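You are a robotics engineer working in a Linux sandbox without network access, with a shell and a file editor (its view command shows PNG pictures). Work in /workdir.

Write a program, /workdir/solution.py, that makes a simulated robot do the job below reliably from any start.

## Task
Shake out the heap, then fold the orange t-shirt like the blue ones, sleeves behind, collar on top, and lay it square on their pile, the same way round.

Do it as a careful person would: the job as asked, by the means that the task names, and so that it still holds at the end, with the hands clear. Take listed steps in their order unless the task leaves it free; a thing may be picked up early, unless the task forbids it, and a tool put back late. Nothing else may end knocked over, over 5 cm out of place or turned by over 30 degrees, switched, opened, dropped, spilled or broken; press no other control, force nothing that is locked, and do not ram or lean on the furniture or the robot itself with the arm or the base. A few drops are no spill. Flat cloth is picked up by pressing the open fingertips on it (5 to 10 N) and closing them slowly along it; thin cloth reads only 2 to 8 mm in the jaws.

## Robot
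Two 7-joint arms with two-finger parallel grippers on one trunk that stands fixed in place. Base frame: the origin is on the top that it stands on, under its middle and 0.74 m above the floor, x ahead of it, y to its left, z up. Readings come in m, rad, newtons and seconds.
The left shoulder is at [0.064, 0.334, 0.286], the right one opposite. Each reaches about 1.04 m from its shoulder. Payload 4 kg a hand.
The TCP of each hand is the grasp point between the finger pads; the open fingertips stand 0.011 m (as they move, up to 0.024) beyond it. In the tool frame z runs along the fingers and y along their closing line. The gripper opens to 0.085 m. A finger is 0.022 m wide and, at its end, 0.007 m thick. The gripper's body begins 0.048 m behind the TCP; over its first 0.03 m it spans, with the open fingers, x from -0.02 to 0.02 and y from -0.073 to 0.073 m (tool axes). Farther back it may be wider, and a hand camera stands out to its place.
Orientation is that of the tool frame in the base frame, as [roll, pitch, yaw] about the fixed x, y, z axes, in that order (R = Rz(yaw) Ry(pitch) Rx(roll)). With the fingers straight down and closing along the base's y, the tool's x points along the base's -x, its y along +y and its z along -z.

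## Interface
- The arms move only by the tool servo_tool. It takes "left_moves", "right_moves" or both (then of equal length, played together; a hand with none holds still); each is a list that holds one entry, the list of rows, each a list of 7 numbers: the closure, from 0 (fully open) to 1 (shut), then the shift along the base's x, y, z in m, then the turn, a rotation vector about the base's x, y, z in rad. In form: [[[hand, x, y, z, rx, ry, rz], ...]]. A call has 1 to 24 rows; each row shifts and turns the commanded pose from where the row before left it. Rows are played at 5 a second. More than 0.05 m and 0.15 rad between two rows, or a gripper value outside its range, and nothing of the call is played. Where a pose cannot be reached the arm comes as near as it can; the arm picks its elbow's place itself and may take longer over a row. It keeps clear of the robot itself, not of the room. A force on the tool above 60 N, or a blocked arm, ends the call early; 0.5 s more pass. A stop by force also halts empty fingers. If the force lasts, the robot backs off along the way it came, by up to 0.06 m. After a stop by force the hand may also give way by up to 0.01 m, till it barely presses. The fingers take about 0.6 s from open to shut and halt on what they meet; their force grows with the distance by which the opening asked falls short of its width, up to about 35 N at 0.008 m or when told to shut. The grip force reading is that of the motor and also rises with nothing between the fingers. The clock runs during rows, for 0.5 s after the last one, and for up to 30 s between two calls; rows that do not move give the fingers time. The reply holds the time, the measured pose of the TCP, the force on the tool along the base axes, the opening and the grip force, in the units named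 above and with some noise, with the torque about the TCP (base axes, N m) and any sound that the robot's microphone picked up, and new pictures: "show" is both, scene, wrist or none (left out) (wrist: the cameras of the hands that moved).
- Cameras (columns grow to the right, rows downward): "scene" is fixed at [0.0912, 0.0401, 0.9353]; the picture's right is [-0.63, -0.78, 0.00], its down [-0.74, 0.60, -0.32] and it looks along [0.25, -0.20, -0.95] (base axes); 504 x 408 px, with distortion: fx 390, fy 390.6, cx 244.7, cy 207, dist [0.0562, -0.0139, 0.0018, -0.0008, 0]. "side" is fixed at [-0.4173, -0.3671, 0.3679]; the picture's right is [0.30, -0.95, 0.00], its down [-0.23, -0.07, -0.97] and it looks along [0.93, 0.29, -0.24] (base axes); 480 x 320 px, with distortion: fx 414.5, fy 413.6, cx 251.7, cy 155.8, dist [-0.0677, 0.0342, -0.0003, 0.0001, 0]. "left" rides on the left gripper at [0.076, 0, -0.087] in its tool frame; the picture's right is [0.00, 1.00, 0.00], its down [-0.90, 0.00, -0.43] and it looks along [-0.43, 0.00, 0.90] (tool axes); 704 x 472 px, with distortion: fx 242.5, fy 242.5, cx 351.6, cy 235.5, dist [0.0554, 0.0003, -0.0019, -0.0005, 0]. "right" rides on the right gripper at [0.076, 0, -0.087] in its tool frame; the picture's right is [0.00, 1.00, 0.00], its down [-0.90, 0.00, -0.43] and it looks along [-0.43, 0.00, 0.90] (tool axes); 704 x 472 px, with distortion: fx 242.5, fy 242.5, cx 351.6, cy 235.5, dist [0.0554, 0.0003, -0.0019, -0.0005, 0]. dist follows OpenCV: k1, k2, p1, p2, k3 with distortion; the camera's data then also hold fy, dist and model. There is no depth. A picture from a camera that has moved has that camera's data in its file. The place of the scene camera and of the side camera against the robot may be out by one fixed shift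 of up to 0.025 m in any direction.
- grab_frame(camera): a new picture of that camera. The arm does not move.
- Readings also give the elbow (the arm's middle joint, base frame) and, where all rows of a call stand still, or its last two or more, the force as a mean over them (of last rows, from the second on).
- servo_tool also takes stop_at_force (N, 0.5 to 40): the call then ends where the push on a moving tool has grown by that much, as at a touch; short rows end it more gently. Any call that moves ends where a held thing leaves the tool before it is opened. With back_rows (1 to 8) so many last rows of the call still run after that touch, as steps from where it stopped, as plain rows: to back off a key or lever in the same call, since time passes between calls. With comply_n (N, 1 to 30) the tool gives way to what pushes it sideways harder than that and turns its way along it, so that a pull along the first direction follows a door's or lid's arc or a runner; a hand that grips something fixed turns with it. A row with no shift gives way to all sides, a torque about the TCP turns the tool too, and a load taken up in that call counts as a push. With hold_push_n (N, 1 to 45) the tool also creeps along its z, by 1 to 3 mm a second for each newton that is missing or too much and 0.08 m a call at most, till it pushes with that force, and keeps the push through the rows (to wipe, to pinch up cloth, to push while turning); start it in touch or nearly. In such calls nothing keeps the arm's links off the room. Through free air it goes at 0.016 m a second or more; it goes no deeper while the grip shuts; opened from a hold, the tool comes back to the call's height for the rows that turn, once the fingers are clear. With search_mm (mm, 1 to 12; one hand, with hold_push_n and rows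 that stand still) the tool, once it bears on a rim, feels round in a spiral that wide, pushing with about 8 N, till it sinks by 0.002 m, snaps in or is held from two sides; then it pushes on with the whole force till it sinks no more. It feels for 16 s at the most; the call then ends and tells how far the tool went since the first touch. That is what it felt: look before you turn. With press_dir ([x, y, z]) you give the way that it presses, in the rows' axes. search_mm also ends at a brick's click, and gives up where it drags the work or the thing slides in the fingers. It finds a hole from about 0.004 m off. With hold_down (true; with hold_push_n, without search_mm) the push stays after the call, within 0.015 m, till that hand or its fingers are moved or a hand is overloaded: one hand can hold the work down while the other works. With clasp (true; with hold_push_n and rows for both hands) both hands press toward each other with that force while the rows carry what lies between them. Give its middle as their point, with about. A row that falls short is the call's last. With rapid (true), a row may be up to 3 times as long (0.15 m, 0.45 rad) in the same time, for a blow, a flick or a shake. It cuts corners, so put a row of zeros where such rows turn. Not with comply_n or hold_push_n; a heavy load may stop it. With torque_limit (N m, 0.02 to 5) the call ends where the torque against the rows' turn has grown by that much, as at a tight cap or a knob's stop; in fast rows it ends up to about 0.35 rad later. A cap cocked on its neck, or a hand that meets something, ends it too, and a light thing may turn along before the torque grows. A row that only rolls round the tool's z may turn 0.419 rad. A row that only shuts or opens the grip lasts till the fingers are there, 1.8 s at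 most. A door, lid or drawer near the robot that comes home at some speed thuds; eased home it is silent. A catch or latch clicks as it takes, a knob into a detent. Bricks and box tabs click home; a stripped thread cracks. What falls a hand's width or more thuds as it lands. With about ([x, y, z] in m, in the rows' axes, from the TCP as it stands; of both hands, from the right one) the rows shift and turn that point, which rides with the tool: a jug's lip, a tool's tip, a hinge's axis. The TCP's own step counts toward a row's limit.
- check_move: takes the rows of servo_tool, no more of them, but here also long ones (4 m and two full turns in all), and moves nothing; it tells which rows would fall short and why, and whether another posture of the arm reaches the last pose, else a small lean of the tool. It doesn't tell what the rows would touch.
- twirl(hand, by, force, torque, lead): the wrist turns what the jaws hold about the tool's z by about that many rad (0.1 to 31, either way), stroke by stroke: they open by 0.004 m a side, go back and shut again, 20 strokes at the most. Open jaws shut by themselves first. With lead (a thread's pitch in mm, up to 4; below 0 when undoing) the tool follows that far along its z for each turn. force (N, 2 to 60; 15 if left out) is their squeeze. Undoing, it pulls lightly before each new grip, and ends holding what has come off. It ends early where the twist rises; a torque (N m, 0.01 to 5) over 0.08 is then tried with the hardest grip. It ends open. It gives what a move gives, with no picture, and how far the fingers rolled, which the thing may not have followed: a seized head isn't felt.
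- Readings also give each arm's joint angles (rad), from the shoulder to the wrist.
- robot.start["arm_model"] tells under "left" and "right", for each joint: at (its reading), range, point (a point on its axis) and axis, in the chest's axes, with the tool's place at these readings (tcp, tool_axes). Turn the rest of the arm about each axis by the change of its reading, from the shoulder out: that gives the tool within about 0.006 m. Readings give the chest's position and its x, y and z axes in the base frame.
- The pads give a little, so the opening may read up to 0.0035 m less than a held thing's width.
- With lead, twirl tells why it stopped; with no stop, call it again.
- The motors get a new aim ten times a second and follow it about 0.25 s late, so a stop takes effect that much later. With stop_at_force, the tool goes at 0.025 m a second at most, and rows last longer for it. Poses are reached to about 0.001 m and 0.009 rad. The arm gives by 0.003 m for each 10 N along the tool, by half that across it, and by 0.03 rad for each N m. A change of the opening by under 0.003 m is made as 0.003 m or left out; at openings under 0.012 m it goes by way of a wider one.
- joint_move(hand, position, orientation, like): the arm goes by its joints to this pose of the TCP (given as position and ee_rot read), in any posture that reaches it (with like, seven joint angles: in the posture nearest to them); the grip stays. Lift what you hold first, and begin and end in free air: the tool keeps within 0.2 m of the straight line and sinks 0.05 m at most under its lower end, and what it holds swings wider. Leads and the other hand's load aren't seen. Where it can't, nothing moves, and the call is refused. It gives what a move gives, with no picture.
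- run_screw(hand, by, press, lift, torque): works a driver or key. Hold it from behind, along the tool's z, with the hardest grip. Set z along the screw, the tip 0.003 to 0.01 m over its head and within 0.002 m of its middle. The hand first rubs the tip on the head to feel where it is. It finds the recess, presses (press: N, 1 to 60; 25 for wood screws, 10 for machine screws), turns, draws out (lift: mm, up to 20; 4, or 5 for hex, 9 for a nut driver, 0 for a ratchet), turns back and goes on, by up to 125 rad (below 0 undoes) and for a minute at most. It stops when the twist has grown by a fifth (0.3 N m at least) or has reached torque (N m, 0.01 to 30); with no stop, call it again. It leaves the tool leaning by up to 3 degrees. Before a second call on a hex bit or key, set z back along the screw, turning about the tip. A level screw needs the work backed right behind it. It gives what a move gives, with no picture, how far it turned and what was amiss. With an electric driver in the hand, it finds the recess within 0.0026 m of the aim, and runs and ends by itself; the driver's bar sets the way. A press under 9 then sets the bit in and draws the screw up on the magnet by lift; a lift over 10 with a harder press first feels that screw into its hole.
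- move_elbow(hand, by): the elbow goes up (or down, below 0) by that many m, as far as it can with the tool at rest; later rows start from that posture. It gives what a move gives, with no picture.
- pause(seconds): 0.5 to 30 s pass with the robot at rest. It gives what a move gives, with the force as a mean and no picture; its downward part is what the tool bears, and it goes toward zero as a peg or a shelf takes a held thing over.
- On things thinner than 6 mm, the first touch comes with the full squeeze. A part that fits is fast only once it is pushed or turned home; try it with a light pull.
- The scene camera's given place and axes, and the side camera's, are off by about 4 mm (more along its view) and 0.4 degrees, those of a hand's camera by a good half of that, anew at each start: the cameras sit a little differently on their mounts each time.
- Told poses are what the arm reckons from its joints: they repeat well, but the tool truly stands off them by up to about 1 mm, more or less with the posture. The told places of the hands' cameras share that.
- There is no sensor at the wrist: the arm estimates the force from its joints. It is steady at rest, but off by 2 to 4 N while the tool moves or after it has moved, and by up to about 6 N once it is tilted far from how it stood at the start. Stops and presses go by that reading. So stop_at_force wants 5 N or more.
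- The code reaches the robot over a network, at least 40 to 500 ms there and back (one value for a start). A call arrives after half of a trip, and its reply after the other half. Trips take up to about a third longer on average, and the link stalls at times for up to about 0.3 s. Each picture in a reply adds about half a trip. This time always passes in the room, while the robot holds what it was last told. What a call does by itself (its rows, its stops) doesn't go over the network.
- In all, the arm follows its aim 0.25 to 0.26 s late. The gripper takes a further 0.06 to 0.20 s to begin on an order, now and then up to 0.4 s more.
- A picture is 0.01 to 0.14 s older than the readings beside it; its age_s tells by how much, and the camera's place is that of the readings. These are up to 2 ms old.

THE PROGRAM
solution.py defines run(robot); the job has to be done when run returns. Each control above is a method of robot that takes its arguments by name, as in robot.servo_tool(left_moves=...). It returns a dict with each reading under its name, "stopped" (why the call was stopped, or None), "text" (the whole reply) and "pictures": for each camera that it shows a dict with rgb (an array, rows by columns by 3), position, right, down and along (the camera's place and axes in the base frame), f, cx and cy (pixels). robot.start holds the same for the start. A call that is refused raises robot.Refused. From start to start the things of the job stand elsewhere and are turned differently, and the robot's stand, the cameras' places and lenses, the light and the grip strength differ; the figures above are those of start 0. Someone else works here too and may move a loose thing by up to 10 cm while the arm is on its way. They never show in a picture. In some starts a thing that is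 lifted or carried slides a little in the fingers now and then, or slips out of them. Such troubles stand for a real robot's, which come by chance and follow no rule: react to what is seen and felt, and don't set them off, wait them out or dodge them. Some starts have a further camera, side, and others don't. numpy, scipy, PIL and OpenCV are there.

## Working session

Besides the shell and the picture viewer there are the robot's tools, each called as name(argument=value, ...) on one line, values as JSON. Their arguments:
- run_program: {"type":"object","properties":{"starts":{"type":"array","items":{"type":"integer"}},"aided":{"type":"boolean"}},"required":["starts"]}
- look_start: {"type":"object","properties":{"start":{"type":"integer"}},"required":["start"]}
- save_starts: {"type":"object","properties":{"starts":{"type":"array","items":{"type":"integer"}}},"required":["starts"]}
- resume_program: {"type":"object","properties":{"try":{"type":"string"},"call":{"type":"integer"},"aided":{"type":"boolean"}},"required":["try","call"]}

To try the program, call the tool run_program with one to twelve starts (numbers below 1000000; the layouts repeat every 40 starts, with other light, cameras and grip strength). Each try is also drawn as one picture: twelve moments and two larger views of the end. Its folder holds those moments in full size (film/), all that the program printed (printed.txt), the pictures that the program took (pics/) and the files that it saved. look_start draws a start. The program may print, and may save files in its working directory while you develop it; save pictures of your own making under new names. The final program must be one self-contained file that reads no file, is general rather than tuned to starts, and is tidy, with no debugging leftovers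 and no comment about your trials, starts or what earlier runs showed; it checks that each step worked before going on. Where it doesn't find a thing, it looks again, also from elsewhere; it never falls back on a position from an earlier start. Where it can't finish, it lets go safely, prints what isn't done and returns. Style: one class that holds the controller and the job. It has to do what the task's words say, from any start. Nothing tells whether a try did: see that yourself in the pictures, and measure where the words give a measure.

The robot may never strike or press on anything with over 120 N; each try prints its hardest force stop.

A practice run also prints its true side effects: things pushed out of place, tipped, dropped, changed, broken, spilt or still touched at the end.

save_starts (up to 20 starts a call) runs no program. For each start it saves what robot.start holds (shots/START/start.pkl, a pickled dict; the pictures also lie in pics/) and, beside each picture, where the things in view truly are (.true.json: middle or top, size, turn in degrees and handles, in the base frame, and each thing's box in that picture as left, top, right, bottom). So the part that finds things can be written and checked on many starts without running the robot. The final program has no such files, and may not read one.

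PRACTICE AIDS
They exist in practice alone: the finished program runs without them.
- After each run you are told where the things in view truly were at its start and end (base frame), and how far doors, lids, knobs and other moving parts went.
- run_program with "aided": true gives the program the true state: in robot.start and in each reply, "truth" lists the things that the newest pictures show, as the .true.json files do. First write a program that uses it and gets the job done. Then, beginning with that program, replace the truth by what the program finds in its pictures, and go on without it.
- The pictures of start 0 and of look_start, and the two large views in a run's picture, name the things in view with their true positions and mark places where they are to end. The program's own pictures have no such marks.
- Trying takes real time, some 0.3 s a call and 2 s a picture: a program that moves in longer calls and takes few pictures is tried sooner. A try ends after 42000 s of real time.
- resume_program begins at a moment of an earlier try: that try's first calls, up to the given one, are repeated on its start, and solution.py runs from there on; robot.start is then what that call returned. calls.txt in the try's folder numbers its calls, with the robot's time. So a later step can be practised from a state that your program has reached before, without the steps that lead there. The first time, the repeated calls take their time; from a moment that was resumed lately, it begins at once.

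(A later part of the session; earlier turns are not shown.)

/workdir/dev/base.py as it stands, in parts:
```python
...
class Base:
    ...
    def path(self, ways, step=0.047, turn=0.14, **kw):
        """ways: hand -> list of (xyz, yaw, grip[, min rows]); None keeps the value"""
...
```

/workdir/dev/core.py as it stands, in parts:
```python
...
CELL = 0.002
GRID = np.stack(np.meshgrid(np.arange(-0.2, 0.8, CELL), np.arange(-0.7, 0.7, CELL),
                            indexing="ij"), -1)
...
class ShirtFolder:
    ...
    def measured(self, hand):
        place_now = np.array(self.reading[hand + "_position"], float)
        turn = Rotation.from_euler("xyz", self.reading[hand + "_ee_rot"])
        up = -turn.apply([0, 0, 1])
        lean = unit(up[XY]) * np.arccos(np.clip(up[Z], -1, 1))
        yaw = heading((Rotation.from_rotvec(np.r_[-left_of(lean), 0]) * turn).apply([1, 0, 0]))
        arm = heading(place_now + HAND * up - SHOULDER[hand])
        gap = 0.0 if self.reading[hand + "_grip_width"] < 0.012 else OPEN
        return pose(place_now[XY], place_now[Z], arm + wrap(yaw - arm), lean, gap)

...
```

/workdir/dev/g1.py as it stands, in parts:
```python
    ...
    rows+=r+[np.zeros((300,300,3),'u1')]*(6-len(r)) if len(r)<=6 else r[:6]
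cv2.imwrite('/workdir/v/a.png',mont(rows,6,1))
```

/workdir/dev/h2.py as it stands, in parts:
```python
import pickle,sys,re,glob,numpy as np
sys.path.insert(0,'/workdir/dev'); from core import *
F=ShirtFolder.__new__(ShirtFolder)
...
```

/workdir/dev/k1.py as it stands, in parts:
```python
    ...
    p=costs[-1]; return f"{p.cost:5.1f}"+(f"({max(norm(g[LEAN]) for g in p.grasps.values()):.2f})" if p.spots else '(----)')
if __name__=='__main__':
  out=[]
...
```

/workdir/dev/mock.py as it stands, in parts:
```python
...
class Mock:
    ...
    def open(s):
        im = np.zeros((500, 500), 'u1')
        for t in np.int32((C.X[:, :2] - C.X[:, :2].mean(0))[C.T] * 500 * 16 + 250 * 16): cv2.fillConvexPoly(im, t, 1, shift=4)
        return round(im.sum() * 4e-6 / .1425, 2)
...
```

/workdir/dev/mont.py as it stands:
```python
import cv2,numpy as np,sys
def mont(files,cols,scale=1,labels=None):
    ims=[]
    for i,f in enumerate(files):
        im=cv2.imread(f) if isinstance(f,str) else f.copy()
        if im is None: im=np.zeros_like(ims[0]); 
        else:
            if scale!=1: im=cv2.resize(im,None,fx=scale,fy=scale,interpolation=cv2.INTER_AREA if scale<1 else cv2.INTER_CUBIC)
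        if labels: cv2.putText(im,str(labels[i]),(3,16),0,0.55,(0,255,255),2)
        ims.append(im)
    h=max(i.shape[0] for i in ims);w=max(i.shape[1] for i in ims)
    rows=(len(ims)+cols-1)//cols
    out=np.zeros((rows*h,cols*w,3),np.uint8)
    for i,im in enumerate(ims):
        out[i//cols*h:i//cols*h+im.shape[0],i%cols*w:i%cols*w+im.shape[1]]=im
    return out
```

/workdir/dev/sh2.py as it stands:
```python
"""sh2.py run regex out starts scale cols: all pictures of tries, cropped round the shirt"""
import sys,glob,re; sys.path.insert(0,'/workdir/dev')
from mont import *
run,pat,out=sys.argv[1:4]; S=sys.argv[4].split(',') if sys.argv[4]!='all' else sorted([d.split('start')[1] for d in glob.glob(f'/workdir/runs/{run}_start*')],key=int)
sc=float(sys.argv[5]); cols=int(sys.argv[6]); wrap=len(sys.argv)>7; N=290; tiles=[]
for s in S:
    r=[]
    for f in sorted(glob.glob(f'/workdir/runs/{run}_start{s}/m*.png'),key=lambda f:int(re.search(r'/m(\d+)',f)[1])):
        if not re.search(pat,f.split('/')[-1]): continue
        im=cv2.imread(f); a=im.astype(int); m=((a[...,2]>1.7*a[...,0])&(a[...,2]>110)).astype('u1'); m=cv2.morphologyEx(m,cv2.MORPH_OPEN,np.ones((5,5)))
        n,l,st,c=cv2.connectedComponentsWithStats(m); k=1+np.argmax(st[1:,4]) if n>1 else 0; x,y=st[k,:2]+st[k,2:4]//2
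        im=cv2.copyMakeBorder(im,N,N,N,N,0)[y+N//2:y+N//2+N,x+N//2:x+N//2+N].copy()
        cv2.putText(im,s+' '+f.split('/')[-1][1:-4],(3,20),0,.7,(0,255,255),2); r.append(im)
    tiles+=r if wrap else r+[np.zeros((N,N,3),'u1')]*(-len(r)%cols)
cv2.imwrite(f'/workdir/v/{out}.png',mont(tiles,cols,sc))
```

View /workdir/runs/009_start13/film.png

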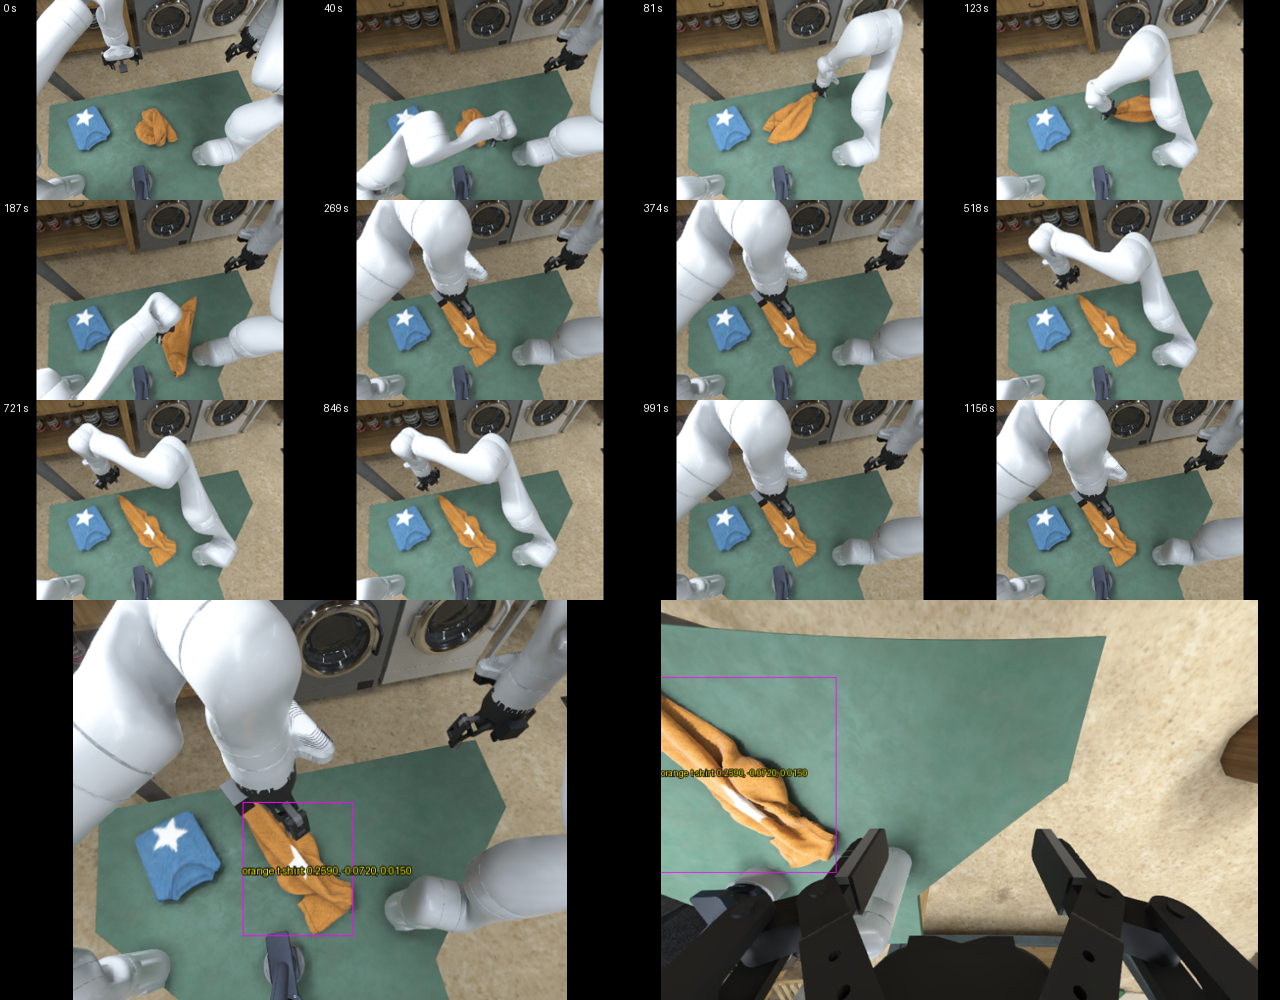

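```bash
cd /workdir; cat > dev/g2.py <<'E'
import sys,glob,json,pickle; sys.path.insert(0,'/workdir/dev')
from core import *; from mont import mont
def proj(pic,P):
    r=P-np.array(pic['position']); x,y,d=(r@np.array(pic[a]) for a in('right','down','along')); ok=d>.02; x=x/np.maximum(d,.02); y=y/np.maximum(d,.02)
    k1,k2,p1,p2,k3=pic['dist']; r2=np.minimum(x*x+y*y,4); s=1+r2*(k1+r2*(k2+r2*k3))
    u=(x*s+2*p1*x*y+p2*(r2+2*x*x))*pic['f']+pic['cx']; v=(y*s+2*p2*x*y+p1*(r2+2*y*y))*pic['fy']+pic['cy']
    return np.where(ok&(r2<4),u,-9),v
def top(pic,z=0):
    u,v=proj(pic,np.dstack([GRID,np.full(GRID.shape[:2],z)])); return cv2.remap(pic['rgb'],u.astype('f4'),v.astype('f4'),1)
def load(f):
    p=json.load(open(f[:-4]+'.json')); p['rgb']=cv2.imread(f)[...,::-1].copy(); return p
if __name__=='__main__':
    T=[]
    for s in (13,32,0,1,3,6,12,20,29,39):
        fs=[f for f in sorted(glob.glob(f'/workdir/runs/009_start{s}/pics/*.png')) if not '/000_' in f][:3]
        ims=[top(load(f)).astype('f4') for f in fs[:2]]; w=[(i.sum(-1,keepdims=True)>120)+1e-3 for i in ims]
        im=((ims[0]*w[0]+ims[1]*w[1])/(w[0]+w[1])).astype('u1')[::-1,::-1,::-1].copy()
        e=np.load(f'/workdir/runs/009_start{s}/edge.npy')[::-1,::-1]; im[abs(e)<.0021]=(0,0,255)
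        for x in np.arange(0,.8,.1):
            for y in np.arange(-.6,.7,.1): cv2.circle(im,(int(699-(y+.7)/CELL),int(499-(x+.2)/CELL)),2,(255,255,255),-1)
        cv2.putText(im,str(s),(5,30),0,1,(0,255,255),2); T.append(im)
    cv2.imwrite('/workdir/v/a.png',mont(T,3,.9))
E
python3 dev/g2.py; cat runs/009_start13/pics/000_left.json | head -c 600
```

```text
{"position": [0.3826, -0.038, 0.4525], "right": [-0.0015, 1.0, 0.0009], "down": [0.9031, 0.0009, 0.4294], "along": [0.4294, 0.0014, -0.9031], "f": 242.5, "cx": 351.6, "cy": 235.5, "fy": 242.5, "dist": [0.0554, 0.0003, -0.0019, -0.0005, 0], "model": "radial", "age_s": 0.044}
```

View /workdir/v/a.png

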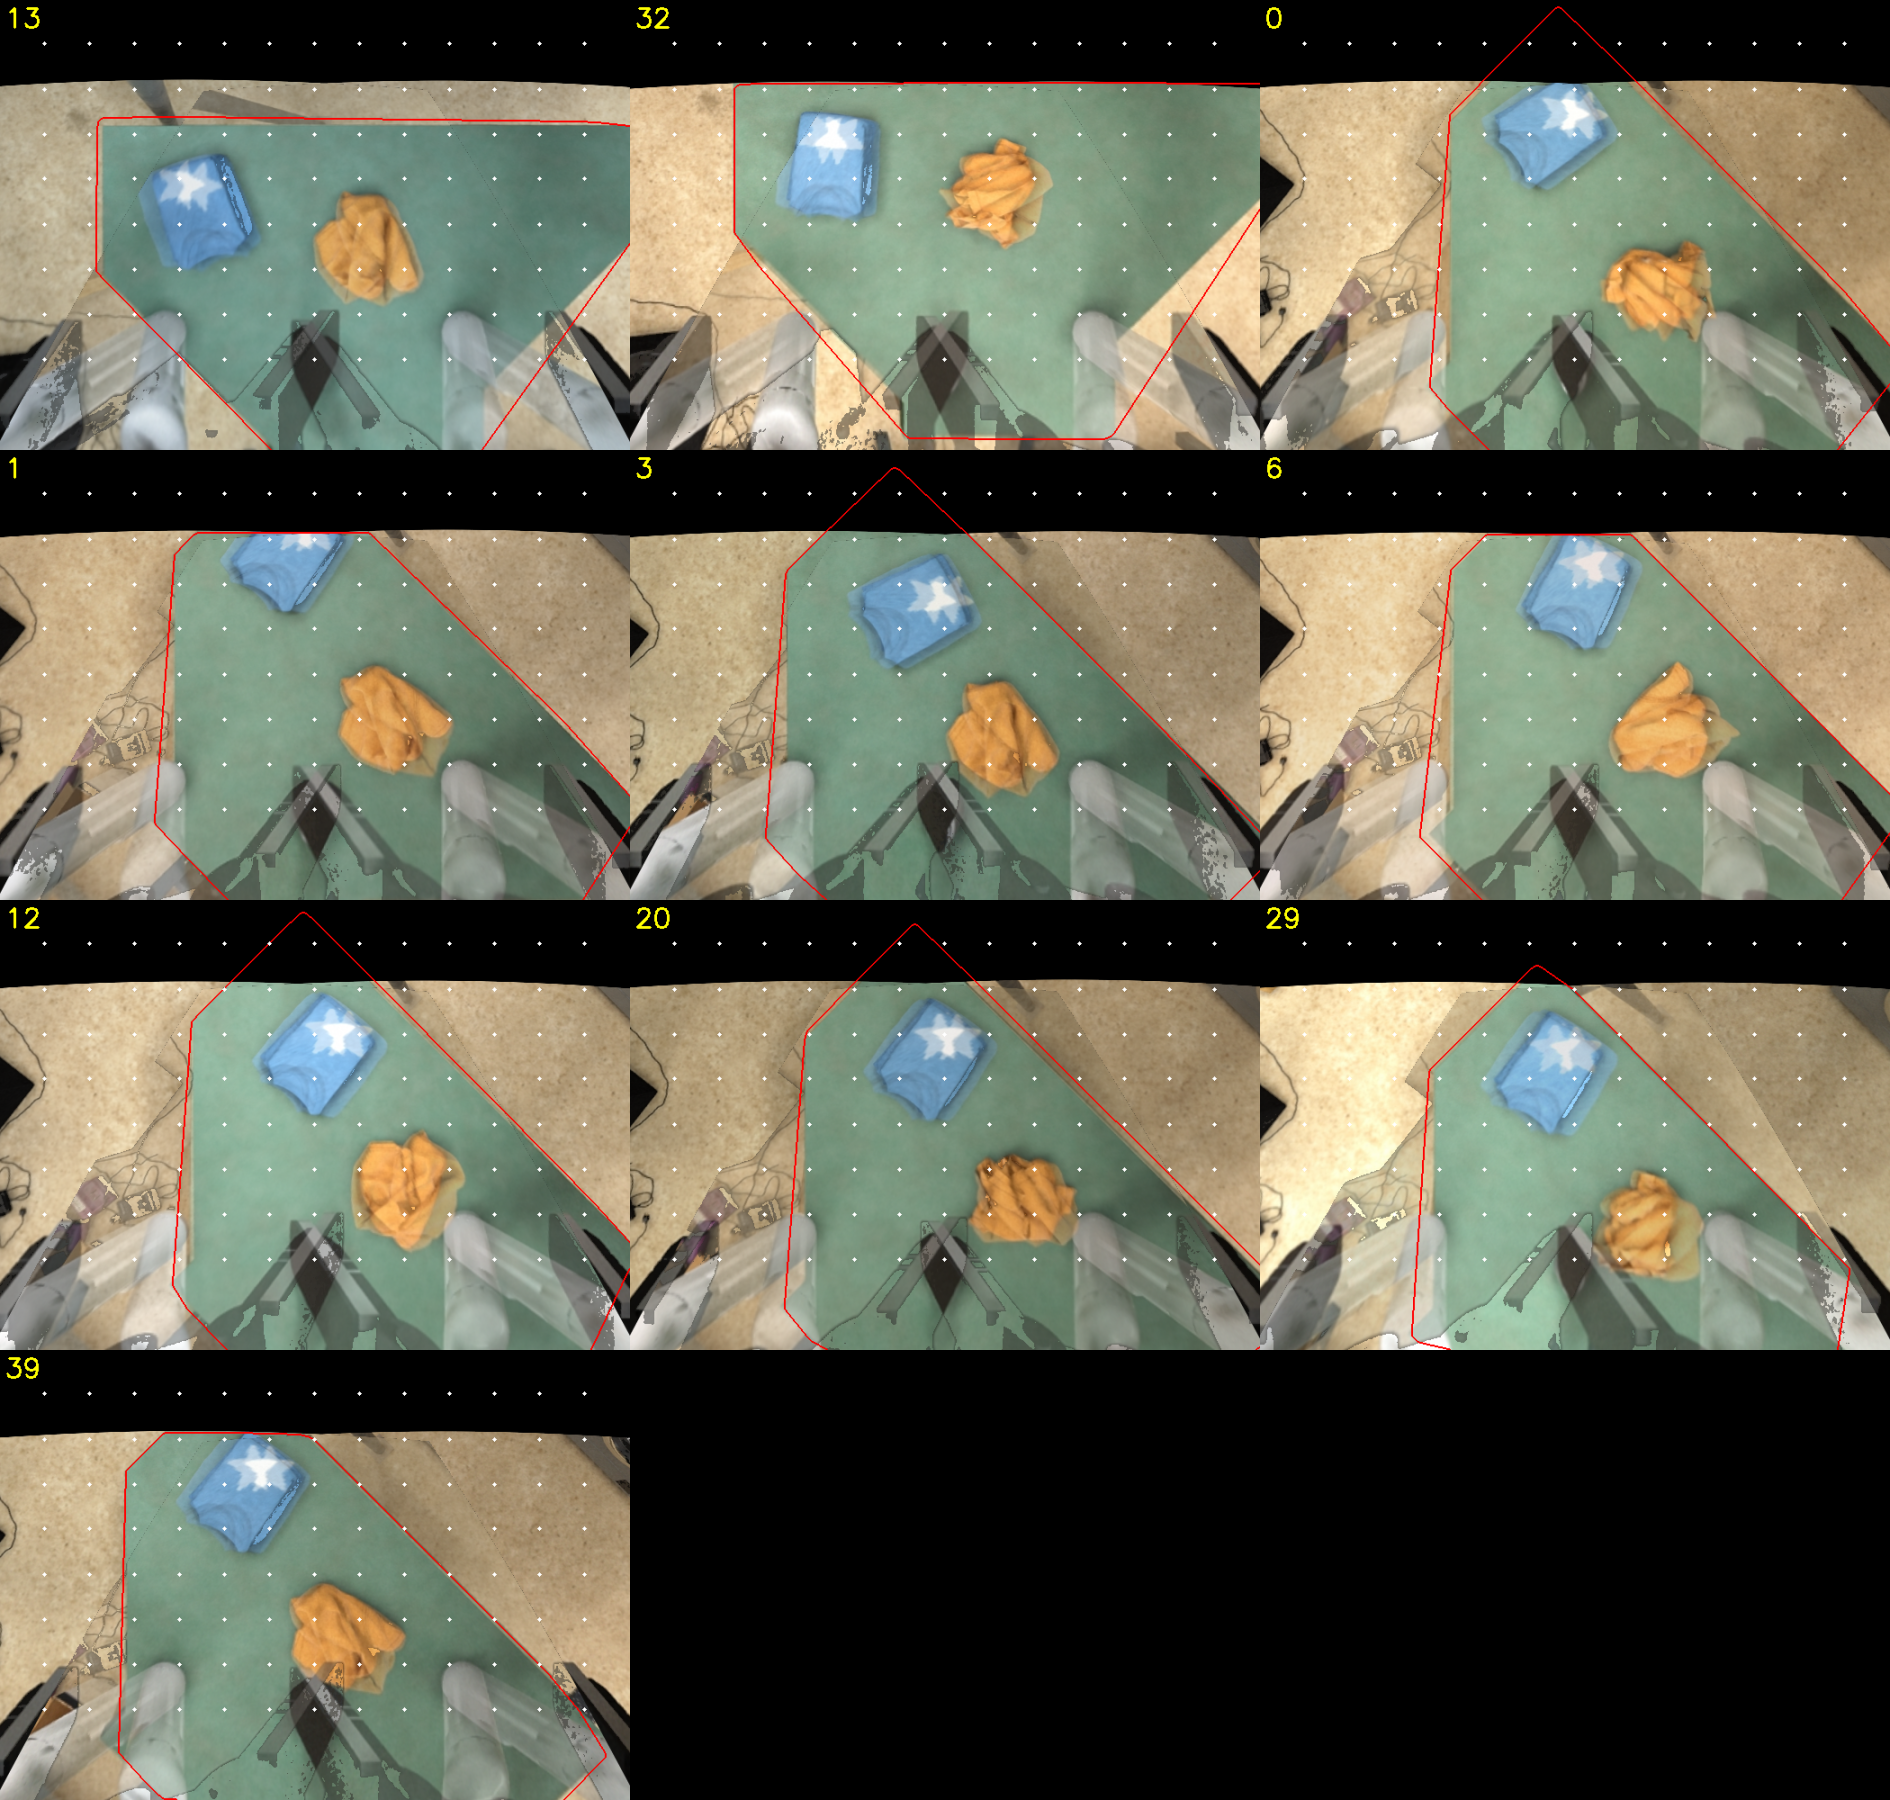

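```bash
cd /workdir; python3 dev/sh2.py 009 'm[0-9]+_(diam|sleeves|flat|swap)|m19_again|m13_again' a 1,3,6,20 1.08 6 w; for s in 1 20; do echo "== $s"; grep -v "joint_move\|SHORT" runs/009_start$s/log.txt | sed -n '/looked diam/,$p' | cut -c1-215 | grep -v "laid\|looked rope"; done
```

```text
== 1
[260s 3090 #108] looked diam l [0.264, -0.074, 0.462] F[-0.2, -0.6, 2.1] w0.0852 r [0.361, -0.5, 0.33] F[1.6, -0.6, -0.3] w0.0852
   truth {'own_corners': [[0.416, 0.087, 0.014], [0.108, 0.078, 0.002], [0.013, -0.21, 0.011], [0.504, -0.197, 0.021]], 'neck': [0.257, -0.117, 0.007], 'lies_open': 0.72, 'top_z': 0.029} area 0.108 star 0.0
   shape 0.95 None [True, True, True, True]
   plan 1.1 (2.6s) [[0.498, -0.198], [0.029, -0.208]] {'r': [0.5, -0.2, 0.03, 2.95, -0.0, 0.0], 'l': [0.03, -0.21, 0.03, -3.17, -0.12, 0.0]} ([0.25, 0.18], 90, 1)
[284s 3189 #117] pinched l [0.027, -0.207, 0.027] F[0.0, -3.0, 1.4] w0.0041 r [0.5, -0.198, 0.026] F[0.9, 0.7, -0.8] w0.0041
[292s 3403 #120] stretched 0.430 -> 0.440 l [0.468, -0.14, 0.379] F[-2.5, -1.3, 0.4] w0.0041 r [0.028, -0.141, 0.381] F[3.9, 0.1, -1.1] w0.0041
[316s 3753 #128] looked sleeves l [0.36, 0.5, 0.33] F[-0.5, -0.3, -0.2] w0.0852 r [0.249, 0.037, 0.464] F[1.2, 0.3, -1.2] w0.0852
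   truth {'own_corners': [[0.123, -0.109, 0.012], [0.439, -0.111, 0.003], [0.523, 0.198, 0.013], [0.051, 0.168, 0.018]], 'neck': [0.293, 0.105, 0.006], 'lies_open': 0.71, 'top_z': 0.037} area 0.106 star 0.0
   shape 0.97 None [True, True, True, True]
   plan 2.7 (2.2s) [[0.15, -0.086], [0.41, -0.088]] {'l': [0.15, -0.09, 0.03, -0.01, 0.0, -0.0], 'r': [0.41, -0.09, 0.03, -0.01, 0.0, -0.0]} ([0.18, 0.18], 112, -1)
[337s 3898 #137] pinched l [0.149, -0.086, 0.027] F[-2.0, -0.9, 1.0] w0.0024 r [0.409, -0.089, 0.026] F[-0.4, -1.1, 2.2] w0.0024
[347s 4097 #141] stretched 0.260 -> 0.284 l [0.474, -0.156, 0.48] F[-3.6, -3.3, 0.2] w0.0024 r [0.213, -0.263, 0.48] F[3.9, 1.0, -1.3] w0.0024
[365s 4366 #148] looked flat l [0.36, 0.5, 0.33] F[0.9, -0.9, 0.0] w0.0852 r [0.253, 0.002, 0.462] F[1.7, -0.4, -1.6] w0.0852
   truth {'own_corners': [[0.311, 0.32, 0.025], [0.201, 0.127, 0.02], [0.125, -0.044, 0.001], [0.394, 0.056, 0.001]], 'neck': [0.288, -0.104, 0.002], 'lies_open': 0.73, 'top_z': 0.038} area 0.111 star 0.0046
   flat [0.17  0.226] -69.8 0.0 -0.192 0.184
   plan 4.8 (0.5s) [[0.094, 0.099], [0.283, 0.3]] {'l': [0.09, 0.1, 0.03, 0.54, -0.21, -0.12], 'r': [0.28, 0.3, 0.03, 0.74, 0.0, 0.0]} ([0.18, 0.18], 112, -1)
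    route cost 23.6
[386s 4526 #156] pinched l [0.089, 0.097, 0.029] F[-0.2, 0.3, 6.9] w0.0029 r [0.283, 0.301, 0.026] F[0.5, -0.1, 0.3] w0.0017
[395s 4744 #160] stretched 0.281 -> 0.305 l [0.485, -0.15, 0.481] F[-3.4, -2.6, -0.3] w0.0029 r [0.204, -0.265, 0.48] F[2.9, 1.1, -1.7] w0.0017
[415s 4979 #168] looked flat l [0.36, 0.5, 0.33] F[-1.1, 0.5, 0.9] w0.0852 r [0.253, 0.003, 0.463] F[0.6, 0.8, -0.8] w0.0847
   truth {'own_corners': [[0.042, 0.118, 0.002], [0.246, 0.196, 0.002], [0.393, 0.067, 0.019], [0.202, -0.148, 0.006]], 'neck': [0.401, -0.037, 0.003], 'lies_open': 0.71, 'top_z': 0.066} area 0.107 star 0.0
   flat [0.192 0.224] -64.9 0.0 -0.199 0.199
   plan 2.7 (0.4s) [[0.325, 0.218], [0.047, 0.135]] {'l': [0.32, 0.22, 0.03, 0.36, 0.0, 0.0], 'r': [0.05, 0.14, 0.03, 0.36, 0.0, 0.0]} ([0.18, 0.18], 112, -1)
[428s 5075 #175] pinched l [0.324, 0.219, 0.027] F[1.1, -0.7, 2.8] w0.0029 r [0.047, 0.135, 0.026] F[1.1, 1.9, -1.4] w0.0019
[436s 5279 #179] stretched 0.290 -> 0.325 l [0.494, -0.146, 0.481] F[-2.3, -2.0, 0.1] w0.0024 r [0.196, -0.27, 0.481] F[3.7, 0.9, -0.8] w0.0019
[454s 5507 #187] looked flat l [0.36, 0.5, 0.33] F[-1.9, -0.4, 2.6] w0.0852 r [0.254, 0.002, 0.462] F[0.7, 0.5, -0.6] w0.0852
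   truth {'own_corners': [[0.048, 0.097, 0.002], [0.256, 0.17, 0.001], [0.366, 0.062, 0.015], [0.232, -0.134, 0.007]], 'neck': [0.41, -0.007, 0.008], 'lies_open': 0.64, 'top_z': 0.048} area 0.096 star 0.0
   flat [0.184 0.22 ] -64.7 0.0 -0.179 0.194
   plan 2.7 (0.6s) [[0.311, 0.228], [0.057, 0.131]] {'l': [0.31, 0.23, 0.03, 0.35, 0.0, 0.0], 'r': [0.06, 0.13, 0.03, 0.35, 0.0, 0.0]} ([0.18, 0.18], 112, -1)
[468s 5660 #194] pinched l [0.311, 0.228, 0.027] F[-1.3, -0.5, 7.4] w0.0024 r [0.056, 0.132, 0.026] F[0.9, 0.4, -0.4] w0.0029
[477s 5814 #198] stretched 0.272 -> 0.308 l [0.487, -0.15, 0.48] F[-3.3, -1.1, 0.1] w0.0024 r [0.204, -0.266, 0.48] F[3.5, 1.9, -0.2] w0.0029
[494s 6029 #206] looked flat l [0.36, 0.5, 0.33] F[0.0, -1.0, 1.2] w0.0852 r [0.254, 0.002, 0.462] F[0.8, -0.7, -1.2] w0.0852
   truth {'own_corners': [[0.073, 0.102, 0.002], [0.26, 0.142, 0.002], [0.357, 0.045, 0.016], [0.224, -0.142, 0.008]], 'neck': [0.399, -0.026, 0.008], 'lies_open': 0.63, 'top_z': 0.046} area 0.094 star 0.0
[494s 6029 #206] end l [0.36, 0.5, 0.33] F[0.0, -1.0, 1.2] w0.0852 r [0.254, 0.002, 0.462] F[0.8, -0.7, -1.2] w0.0852
== 20
[130s 2006 #64] looked diam l [0.361, 0.5, 0.33] F[1.0, 1.3, -0.5] w0.0853 r [0.249, -0.129, 0.462] F[0.0, 0.8, 1.2] w0.0853
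   truth {'own_corners': [[0.504, -0.161, 0.01], [0.297, -0.233, 0.002], [0.045, -0.025, 0.01], [0.209, -0.118, 0.001]], 'neck': [0.174, 0.125, 0.017], 'lies_open': 0.57, 'top_z': 0.032} area 0.088 star 0.0
   shape 0.91 None [True, True, True, True]
   plan 18.2 (2.0s) [[0.059, -0.032], [0.233, -0.156]] {'l': [0.09, -0.03, 0.03, -0.25, 0.47, -0.12], 'r': [0.24, -0.16, 0.03, 3.11, 0.36, -0.01]} ([0.34, -0.03], 52, 1)
[148s 2161 #73] pinched l [0.093, -0.027, 0.029] F[2.0, 0.0, 8.2] w0.0061 r [0.241, -0.156, 0.028] F[1.4, 0.3, 6.9] w0.0047
[154s 2358 #76] stretched 0.197 -> 0.221 l [0.062, -0.215, 0.38] F[3.6, -2.4, -0.6] w0.0047 r [0.237, -0.348, 0.381] F[-2.5, 1.2, 1.3] w0.0047
[166s 2558 #82] looked sleeves l [0.36, 0.5, 0.329] F[0.6, 1.6, -0.9] w0.0853 r [0.256, -0.142, 0.463] F[0.6, 1.9, 0.5] w0.085
   truth {'own_corners': [[0.349, -0.316, 0.009], [0.423, -0.163, 0.018], [0.228, 0.053, 0.005], [0.221, -0.328, 0.001]], 'neck': [0.166, -0.102, 0.002], 'lies_open': 0.6, 'top_z': 0.047} area 0.091 star 0.0039
   shape 0.8 True [False, False, True, True]
[166s 2559 #82] SETBACK the hem is not to be found l [0.36, 0.5, 0.329] F[0.6, 1.6, -0.9] w0.0853 r [0.256, -0.142, 0.463] F[0.6, 1.9, 0.5] w0.085
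[171s 2570 #86] looked again l [0.36, 0.5, 0.33] F[0.3, 0.7, 0.0] w0.0853 r [0.296, -0.164, 0.463] F[0.1, 1.8, 0.4] w0.085
   truth {'own_corners': [[0.349, -0.316, 0.009], [0.423, -0.163, 0.018], [0.228, 0.053, 0.005], [0.221, -0.328, 0.001]], 'neck': [0.166, -0.102, 0.002], 'lies_open': 0.6, 'top_z': 0.047} area 0.091 star 0.0039
   plan 0.8 (0.0s) [[0.245, 0.048]] {'r': [0.24, 0.05, 0.03, 1.74, -0.0, 0.0]} ([0.33, -0.32], -67, 1)
[182s 2652 #92] pinched l [0.36, 0.5, 0.33] F[0.3, 0.7, -0.1] w0.0853 r [0.245, 0.048, 0.026] F[0.6, 1.4, 0.8] w0.0047
   truth {'own_corners': [[0.163, 0.069, 0.002], [0.196, -0.048, 0.019], [0.346, -0.307, 0.01], [0.174, 0.095, 0.001]], 'neck': [0.253, -0.124, 0.005], 'lies_open': 0.37, 'top_z': 0.042} area 0.056 star 0.0032
   plan 0.8 (0.0s) [[0.162, 0.087]] {'r': [0.16, 0.09, 0.03, 1.83, -0.0, 0.0]} ([0.33, -0.32], -67, 1)
[213s 3238 #107] pinched l [0.36, 0.5, 0.33] F[-0.3, 0.2, -0.8] w0.0853 r [0.163, 0.086, 0.026] F[0.7, 0.7, 0.0] w0.0036
   truth {'own_corners': [[0.312, -0.299, 0.007], [0.302, -0.096, 0.009], [0.081, 0.05, 0.007], [0.321, -0.312, 0.002]], 'neck': [0.19, -0.124, 0.006], 'lies_open': 0.37, 'top_z': 0.043} area 0.056 star 0.0047
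   plan 5.2 (0.2s) [[0.33, -0.336], [0.098, 0.053]] {'r': [0.33, -0.34, 0.03, -1.1, 0.0, -0.0], 'l': [0.11, 0.05, 0.03, 0.09, 0.36, 0.03]} ([0.33, -0.03], 52, -1)
[249s 3779 #124] pinched l [0.105, 0.053, 0.028] F[3.0, -1.2, 2.6] w0.004 r [0.33, -0.336, 0.025] F[0.2, 2.4, 1.9] w0.0014
[255s 3930 #128] stretched 0.450 -> 0.480 l [-0.039, -0.111, 0.35] F[2.3, -0.8, -1.3] w0.004 r [0.342, -0.405, 0.35] F[0.8, 1.0, 0.4] w0.0014
[270s 4130 #135] looked diam l [0.361, 0.5, 0.33] F[0.3, 0.4, 0.9] w0.0853 r [0.249, -0.13, 0.464] F[1.5, 2.0, -1.4] w0.085
   truth {'own_corners': [[0.273, -0.322, 0.002], [0.023, -0.14, 0.002], [0.113, 0.124, 0.006], [0.488, -0.166, 0.005]], 'neck': [0.246, -0.087, 0.006], 'lies_open': 0.66, 'top_z': 0.037} area 0.102 star 0.0
   shape 0.93 None [True, True, True, True]
   plan 1.9 (0.1s) [[0.126, 0.109], [0.493, -0.16]] {'l': [0.13, 0.11, 0.03, -3.75, 0.1, -0.07], 'r': [0.49, -0.16, 0.03, -0.79, 0.0, -0.0]} ([0.34, -0.03], 52, 1)
[286s 4233 #143] pinched l [0.129, 0.108, 0.027] F[1.6, 0.1, 1.0] w0.0065 r [0.492, -0.16, 0.026] F[0.0, 0.1, 1.4] w0.0032
[290s 4356 #145] stretched 0.430 -> 0.440 l [-0.025, -0.148, 0.381] F[2.4, 0.0, -0.1] w0.0065 r [0.323, -0.416, 0.38] F[-1.3, 0.2, -0.4] w0.0032
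[304s 4630 #152] looked sleeves l [0.36, 0.501, 0.329] F[1.0, 0.2, -0.8] w0.0853 r [0.256, -0.142, 0.462] F[1.7, 1.1, 1.5] w0.085
   truth {'own_corners': [[0.279, -0.363, 0.002], [0.036, -0.154, 0.002], [0.151, 0.129, 0.011], [0.516, -0.16, 0.003]], 'neck': [0.27, -0.095, 0.006], 'lies_open': 0.7, 'top_z': 0.036} area 0.109 star 0.0
   shape 0.94 None [True, True, True, True]
   plan 22.2 (2.7s) [[0.065, -0.156], [0.271, -0.329]] {'r': [0.07, -0.14, 0.03, -1.0, -0.13, 0.2], 'l': [0.27, -0.33, 0.03, -0.7, 0.0, -0.0]} ([0.18, 0.15], 97, -1)
[322s 4758 #161] pinched l [0.269, -0.329, 0.027] F[0.2, -1.2, 2.1] w0.0025 r [0.069, -0.141, 0.028] F[-0.1, 0.2, 5.6] w0.0036
    route cost 14.0
[330s 4933 #163] stretched 0.274 -> 0.274 l [0.106, -0.286, 0.478] F[4.4, 2.0, -0.6] w0.0025 r [0.372, -0.25, 0.48] F[-4.6, -0.4, -1.4] w0.0036
[365s 5280 #176] looked flat l [0.36, 0.5, 0.33] F[0.3, -0.7, -1.4] w0.0853 r [0.231, -0.046, 0.463] F[1.1, 0.1, -0.6] w0.0853
   truth {'own_corners': [[0.07, 0.156, 0.006], [0.316, 0.179, 0.005], [0.361, -0.114, 0.001], [0.074, -0.138, 0.001]], 'neck': [0.238, -0.23, 0.004], 'lies_open': 0.8, 'top_z': 0.05} area 0.128 star 0.0
   flat [0.173 0.16 ] -82.0 0.99 -0.19 0.193
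   plan 8.0 (0.1s) [[0.062, 0.127], [0.053, -0.185]] {'l': [0.08, 0.12, 0.03, -1.13, 0.1, -0.22], 'r': [0.05, -0.18, 0.03, 1.81, -0.09, 0.35]} None
[373s 5312 #182] SETBACK the shirt or the pile has been moved l [0.06, 0.116, 0.126] F[1.9, 0.9, -0.1] w0.0364 r [0.034, -0.182, 0.126] F[0.6, 1.9, 0.1] w0.0356
[384s 5341 #187] looked again l [0.202, -0.043, 0.463] F[1.0, 0.6, -0.2] w0.0853 r [0.361, -0.499, 0.33] F[-0.1, 2.1, 0.1] w0.0853
   truth {'own_corners': [[0.07, 0.156, 0.006], [0.316, 0.179, 0.005], [0.361, -0.114, 0.001], [0.074, -0.138, 0.001]], 'neck': [0.238, -0.23, 0.004], 'lies_open': 0.8, 'top_z': 0.05} area 0.121 star 0.0
   plan 0.8 (0.0s) [[0.052, 0.146]] {'r': [0.05, 0.15, 0.03, 2.45, -0.0, 0.0]} ([0.33, -0.32], -67, 1)
[398s 5418 #194] pinched l [0.36, 0.5, 0.33] F[1.2, -1.1, -0.2] w0.0853 r [0.053, 0.145, 0.025] F[0.6, 1.0, 0.7] w0.004
   truth {'own_corners': [[0.308, -0.316, 0.013], [0.268, -0.175, 0.002], [0.076, 0.083, 0.006], [0.22, 0.006, 0.037]], 'neck': [0.227, 0.041, 0.004], 'lies_open': 0.37, 'top_z': 0.055} area 0.056 star 0.0
   plan 0.8 (0.0s) [[0.099, 0.089]] {'r': [0.1, 0.09, 0.03, 1.87, -0.0, 0.0]} ([0.33, -0.32], -67, 1)
[436s 5901 #211] pinched l [0.36, 0.5, 0.331] F[1.1, -1.0, -0.3] w0.0853 r [0.099, 0.09, 0.026] F[0.1, 1.8, -0.1] w0.005
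   truth {'own_corners': [[0.067, 0.1, 0.003], [0.268, 0.03, 0.005], [0.332, -0.297, 0.001], [0.196, -0.006, 0.001]], 'neck': [0.268, -0.198, 0.001], 'lies_open': 0.4, 'top_z': 0.043} area 0.059 star 0.0002
[459s 6399 #220] end l [0.36, 0.5, 0.33] F[1.3, -1.0, -0.1] w0.0853 r [0.24, -0.115, 0.463] F[3.0, 2.3, 1.0] w0.0853
```

View /workdir/v/a.png

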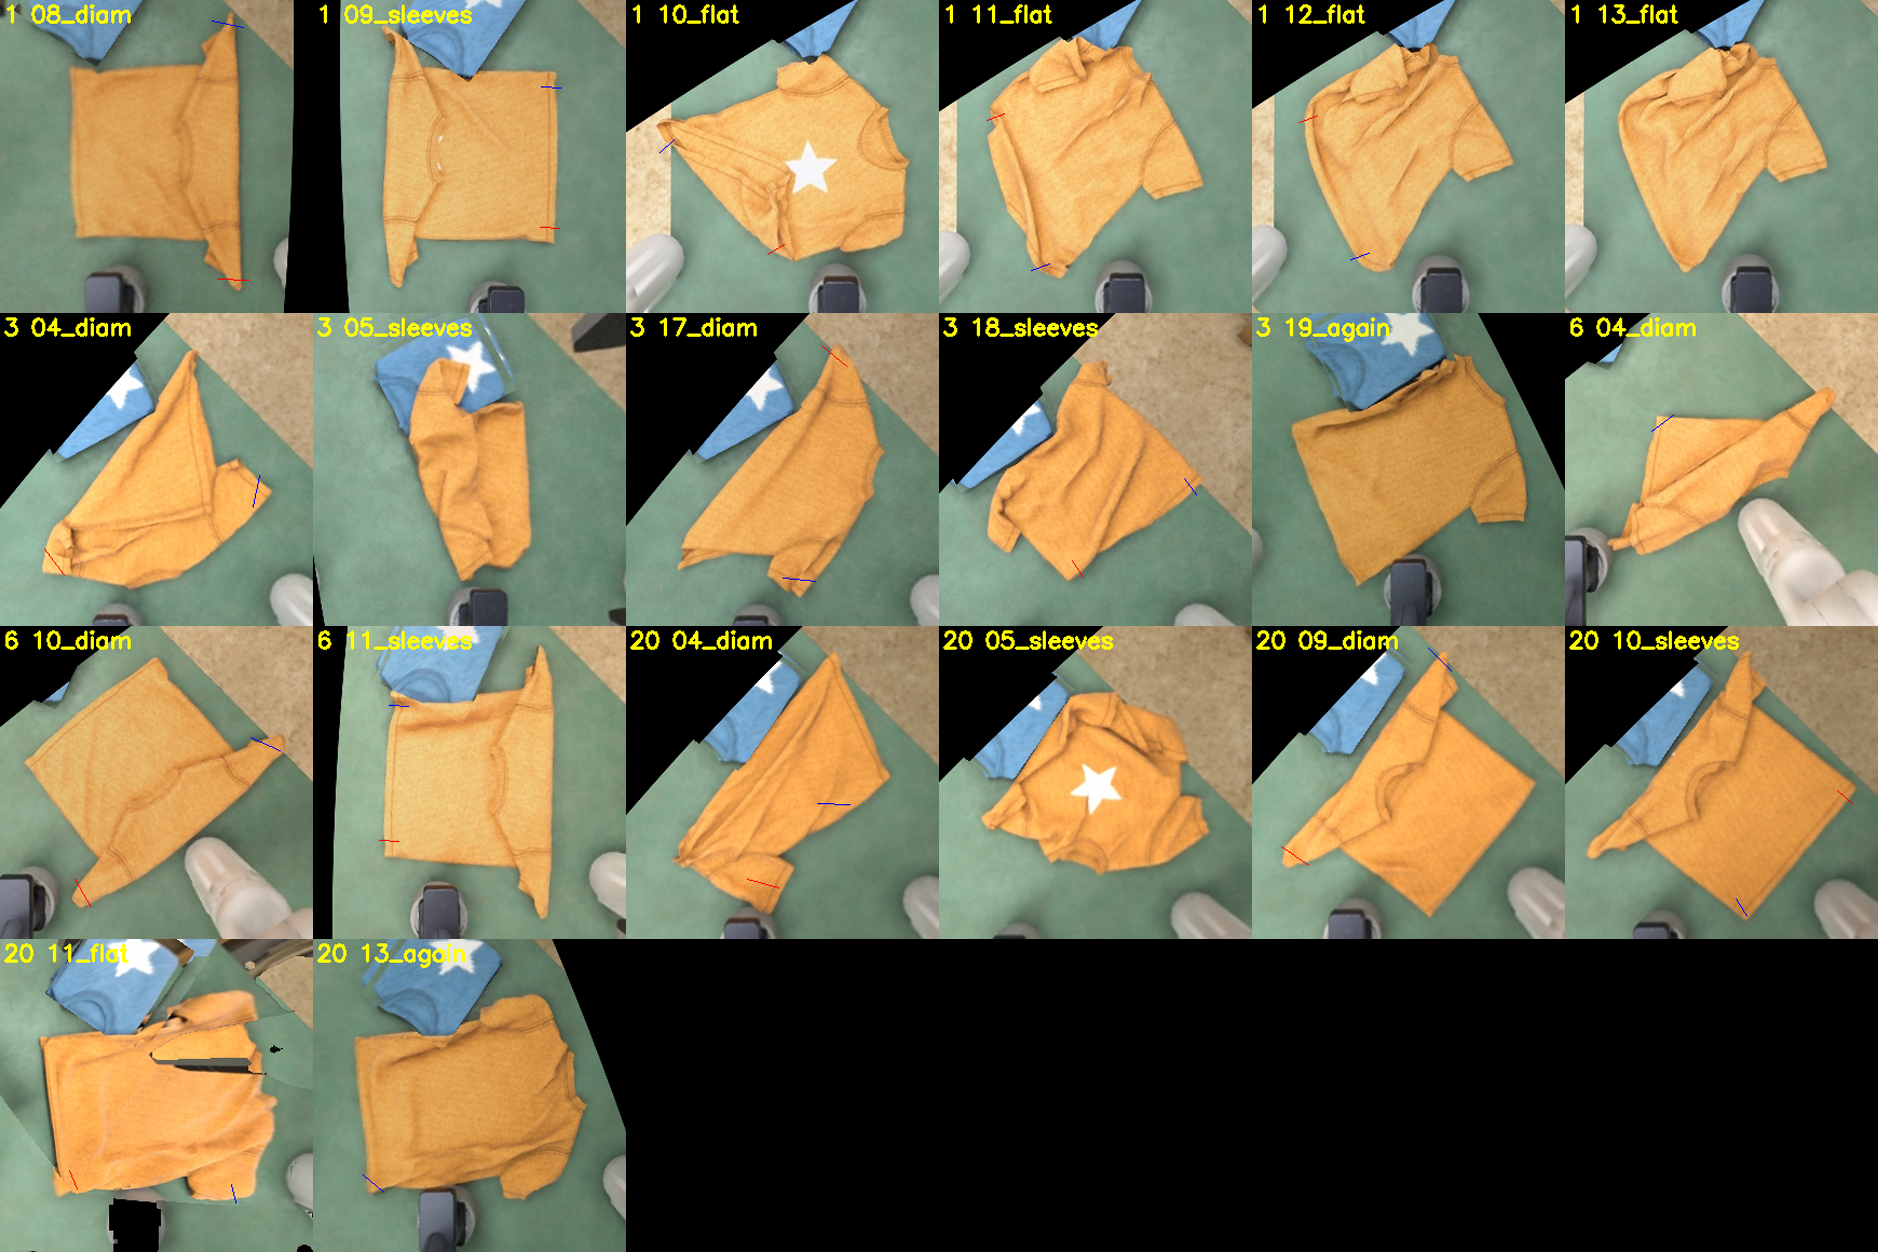

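```bash
cd /workdir; ls runs/009_start1/film runs/008_start232/film; sed -n 136,150p runs/009_start1/calls.txt | cut -c1-200; python3 - <<'E'
import pickle,numpy as np
np.set_printoptions(precision=3,suppress=True,linewidth=200)
H=pickle.load(open('/workdir/runs/009_start1/hist.pkl','rb'))
for i in range(133,148):
    k,kw,r=H[i]; print(i+1,k,r.get('t'),[ (r.get(h+'_position'),r.get(h+'_grip_width'),r.get(h+'_force')) for h in('left','right')], {a:len(b[0]) for a,b in kw.items() if 'moves' in a}, r.get('stopped'))
    for t in r.get('truth') or []:
        if 'orange' in t['name']: print('      ',t['own_corners'][:2],t['top_z'])
E
```

```text
runs/008_start232/film:
00_0s.png
01_14s.png
02_32s.png
03_45s.png
04_58s.png
05_79s.png
06_93s.png
07_113s.png
08_130s.png
09_148s.png
10_175s.png
11_188s.png

runs/009_start1/film:
00_0s.png
01_27s.png
02_52s.png
03_82s.png
04_115s.png
05_138s.png
06_176s.png
07_210s.png
08_269s.png
09_343s.png
10_404s.png
11_495s.png
136 335.2 s servo_tool
137 337.3 s servo_tool
138 342.9 s servo_tool
139 345.2 s servo_tool
140 346.2 s servo_tool
141 347.2 s servo_tool
142 351.4 s servo_tool
143 355.4 s servo_tool
144 357.6 s servo_tool
145 361.4 s servo_tool
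146 364.2 s joint_move
147 365.2 s servo_tool
148 365.4 s grab_frame
149 372.0 s servo_tool
150 377.1 s joint_move
134 grab_frame None [(None, None, None), (None, None, None)] {} None
       [[0.123, -0.109, 0.012], [0.439, -0.111, 0.003]] 0.037
135 servo_tool 331.9 [([0.1496, -0.1043, 0.0704], 0.0365, [0.9, -2.3, 1.1]), ([0.4103, -0.1068, 0.0695], 0.0355, [1.8, 0.7, -1.2])] {'left_moves': 2, 'right_moves': 2} None
       [[0.123, -0.109, 0.012], [0.439, -0.111, 0.003]] 0.037
136 servo_tool 335.2 [([0.1497, -0.1042, 0.0257], 0.0365, [0.9, -0.9, 1.9]), ([0.4104, -0.1065, 0.0254], 0.036, [-0.2, 1.1, 0.8])] {'left_moves': 3, 'right_moves': 3} None
       [[0.124, -0.107, 0.011], [0.439, -0.111, 0.005]] 0.037
137 servo_tool 337.3 [([0.1491, -0.0863, 0.0266], 0.0024, [-2.0, -0.9, 1.0]), ([0.4094, -0.0888, 0.0264], 0.0024, [-0.4, -1.1, 2.2])] {'left_moves': 7, 'right_moves': 7} None
       [[0.128, -0.092, 0.013], [0.426, -0.097, 0.012]] 0.036
138 servo_tool 342.9 [([0.3951, -0.0714, 0.4807], 0.0024, [-0.1, -0.8, 1.1]), ([0.2643, -0.2891, 0.4793], 0.0024, [1.2, 0.4, -1.7])] {'left_moves': 24, 'right_moves': 24} None
       [[0.41, -0.055, 0.465], [0.256, -0.302, 0.465]] 0.471
139 servo_tool 345.2 [([0.464, -0.1594, 0.4802], 0.0024, [0.8, -1.3, -0.3]), ([0.224, -0.2584, 0.4789], 0.0024, [2.1, 0.3, -0.3])] {'left_moves': 7, 'right_moves': 7} None
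       [[0.49, -0.159, 0.472], [0.21, -0.267, 0.465]] 0.476
140 servo_tool 346.2 [([0.4696, -0.1569, 0.4807], 0.0024, [-1.6, -3.0, 0.0]), ([0.2186, -0.2602, 0.479], 0.0024, [3.0, 1.0, -1.3])] {'left_moves': 1, 'right_moves': 1} None
       [[0.496, -0.157, 0.472], [0.205, -0.268, 0.464]] 0.476
141 servo_tool 347.2 [([0.4745, -0.1555, 0.4797], 0.0024, [-3.6, -3.3, 0.2]), ([0.2134, -0.2631, 0.4797], 0.0024, [3.9, 1.0, -1.3])] {'left_moves': 1, 'right_moves': 1} None
       [[0.5, -0.156, 0.469], [0.2, -0.271, 0.464]] 0.475
142 servo_tool 351.4 [([0.4744, -0.1549, 0.4784], 0.0024, [-0.8, -1.7, -1.1]), ([0.2134, -0.2628, 0.4802], 0.0024, [3.7, 0.9, -1.2])] {'left_moves': 5, 'right_moves': 5} None
       [[0.5, -0.156, 0.467], [0.2, -0.271, 0.465]] 0.474
143 servo_tool 355.4 [([0.3118, 0.233, 0.0318], 0.0024, [-3.5, -3.4, 1.4]), ([0.0554, 0.1269, 0.0328], 0.0024, [4.0, 1.1, 0.9])] {'left_moves': 16, 'right_moves': 16} None
       [[0.326, 0.241, 0.011], [0.059, 0.11, 0.02]] 0.035
144 servo_tool 357.6 [([0.3092, 0.2445, 0.1326], 0.0365, [-1.1, -1.3, 1.6]), ([0.048, 0.1371, 0.1318], 0.036, [1.9, 0.2, -1.1])] {'left_moves': 7, 'right_moves': 7} None
       [[0.314, 0.259, 0.111], [0.038, 0.107, 0.118]] 0.124
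145 servo_tool 361.4 [([0.3602, 0.5001, 0.3296], 0.0852, [0.9, -0.8, -0.1]), ([0.2525, 0.0018, 0.4627], 0.0852, [1.1, -0.4, -0.8])] {'right_moves': 14, 'left_moves': 14} None
       [[0.311, 0.32, 0.025], [0.201, 0.127, 0.02]] 0.038
146 joint_move 364.2 [([0.3604, 0.4997, 0.3295], 0.0852, [1.0, -0.8, 0.0]), ([0.2528, 0.0022, 0.462], 0.0852, [1.7, -0.4, -1.5])] {} None
       [[0.311, 0.32, 0.025], [0.201, 0.127, 0.02]] 0.038
147 servo_tool 365.2 [([0.3604, 0.4997, 0.3295], 0.0852, [0.9, -0.9, 0.0]), ([0.2529, 0.0022, 0.4619], 0.0852, [1.7, -0.4, -1.6])] {'right_moves': 1} None
       [[0.311, 0.32, 0.025], [0.201, 0.127, 0.02]] 0.038
148 grab_frame None [(None, None, None), (None, None, None)] {} None
       [[0.311, 0.32, 0.025], [0.201, 0.127, 0.02]] 0.038
```

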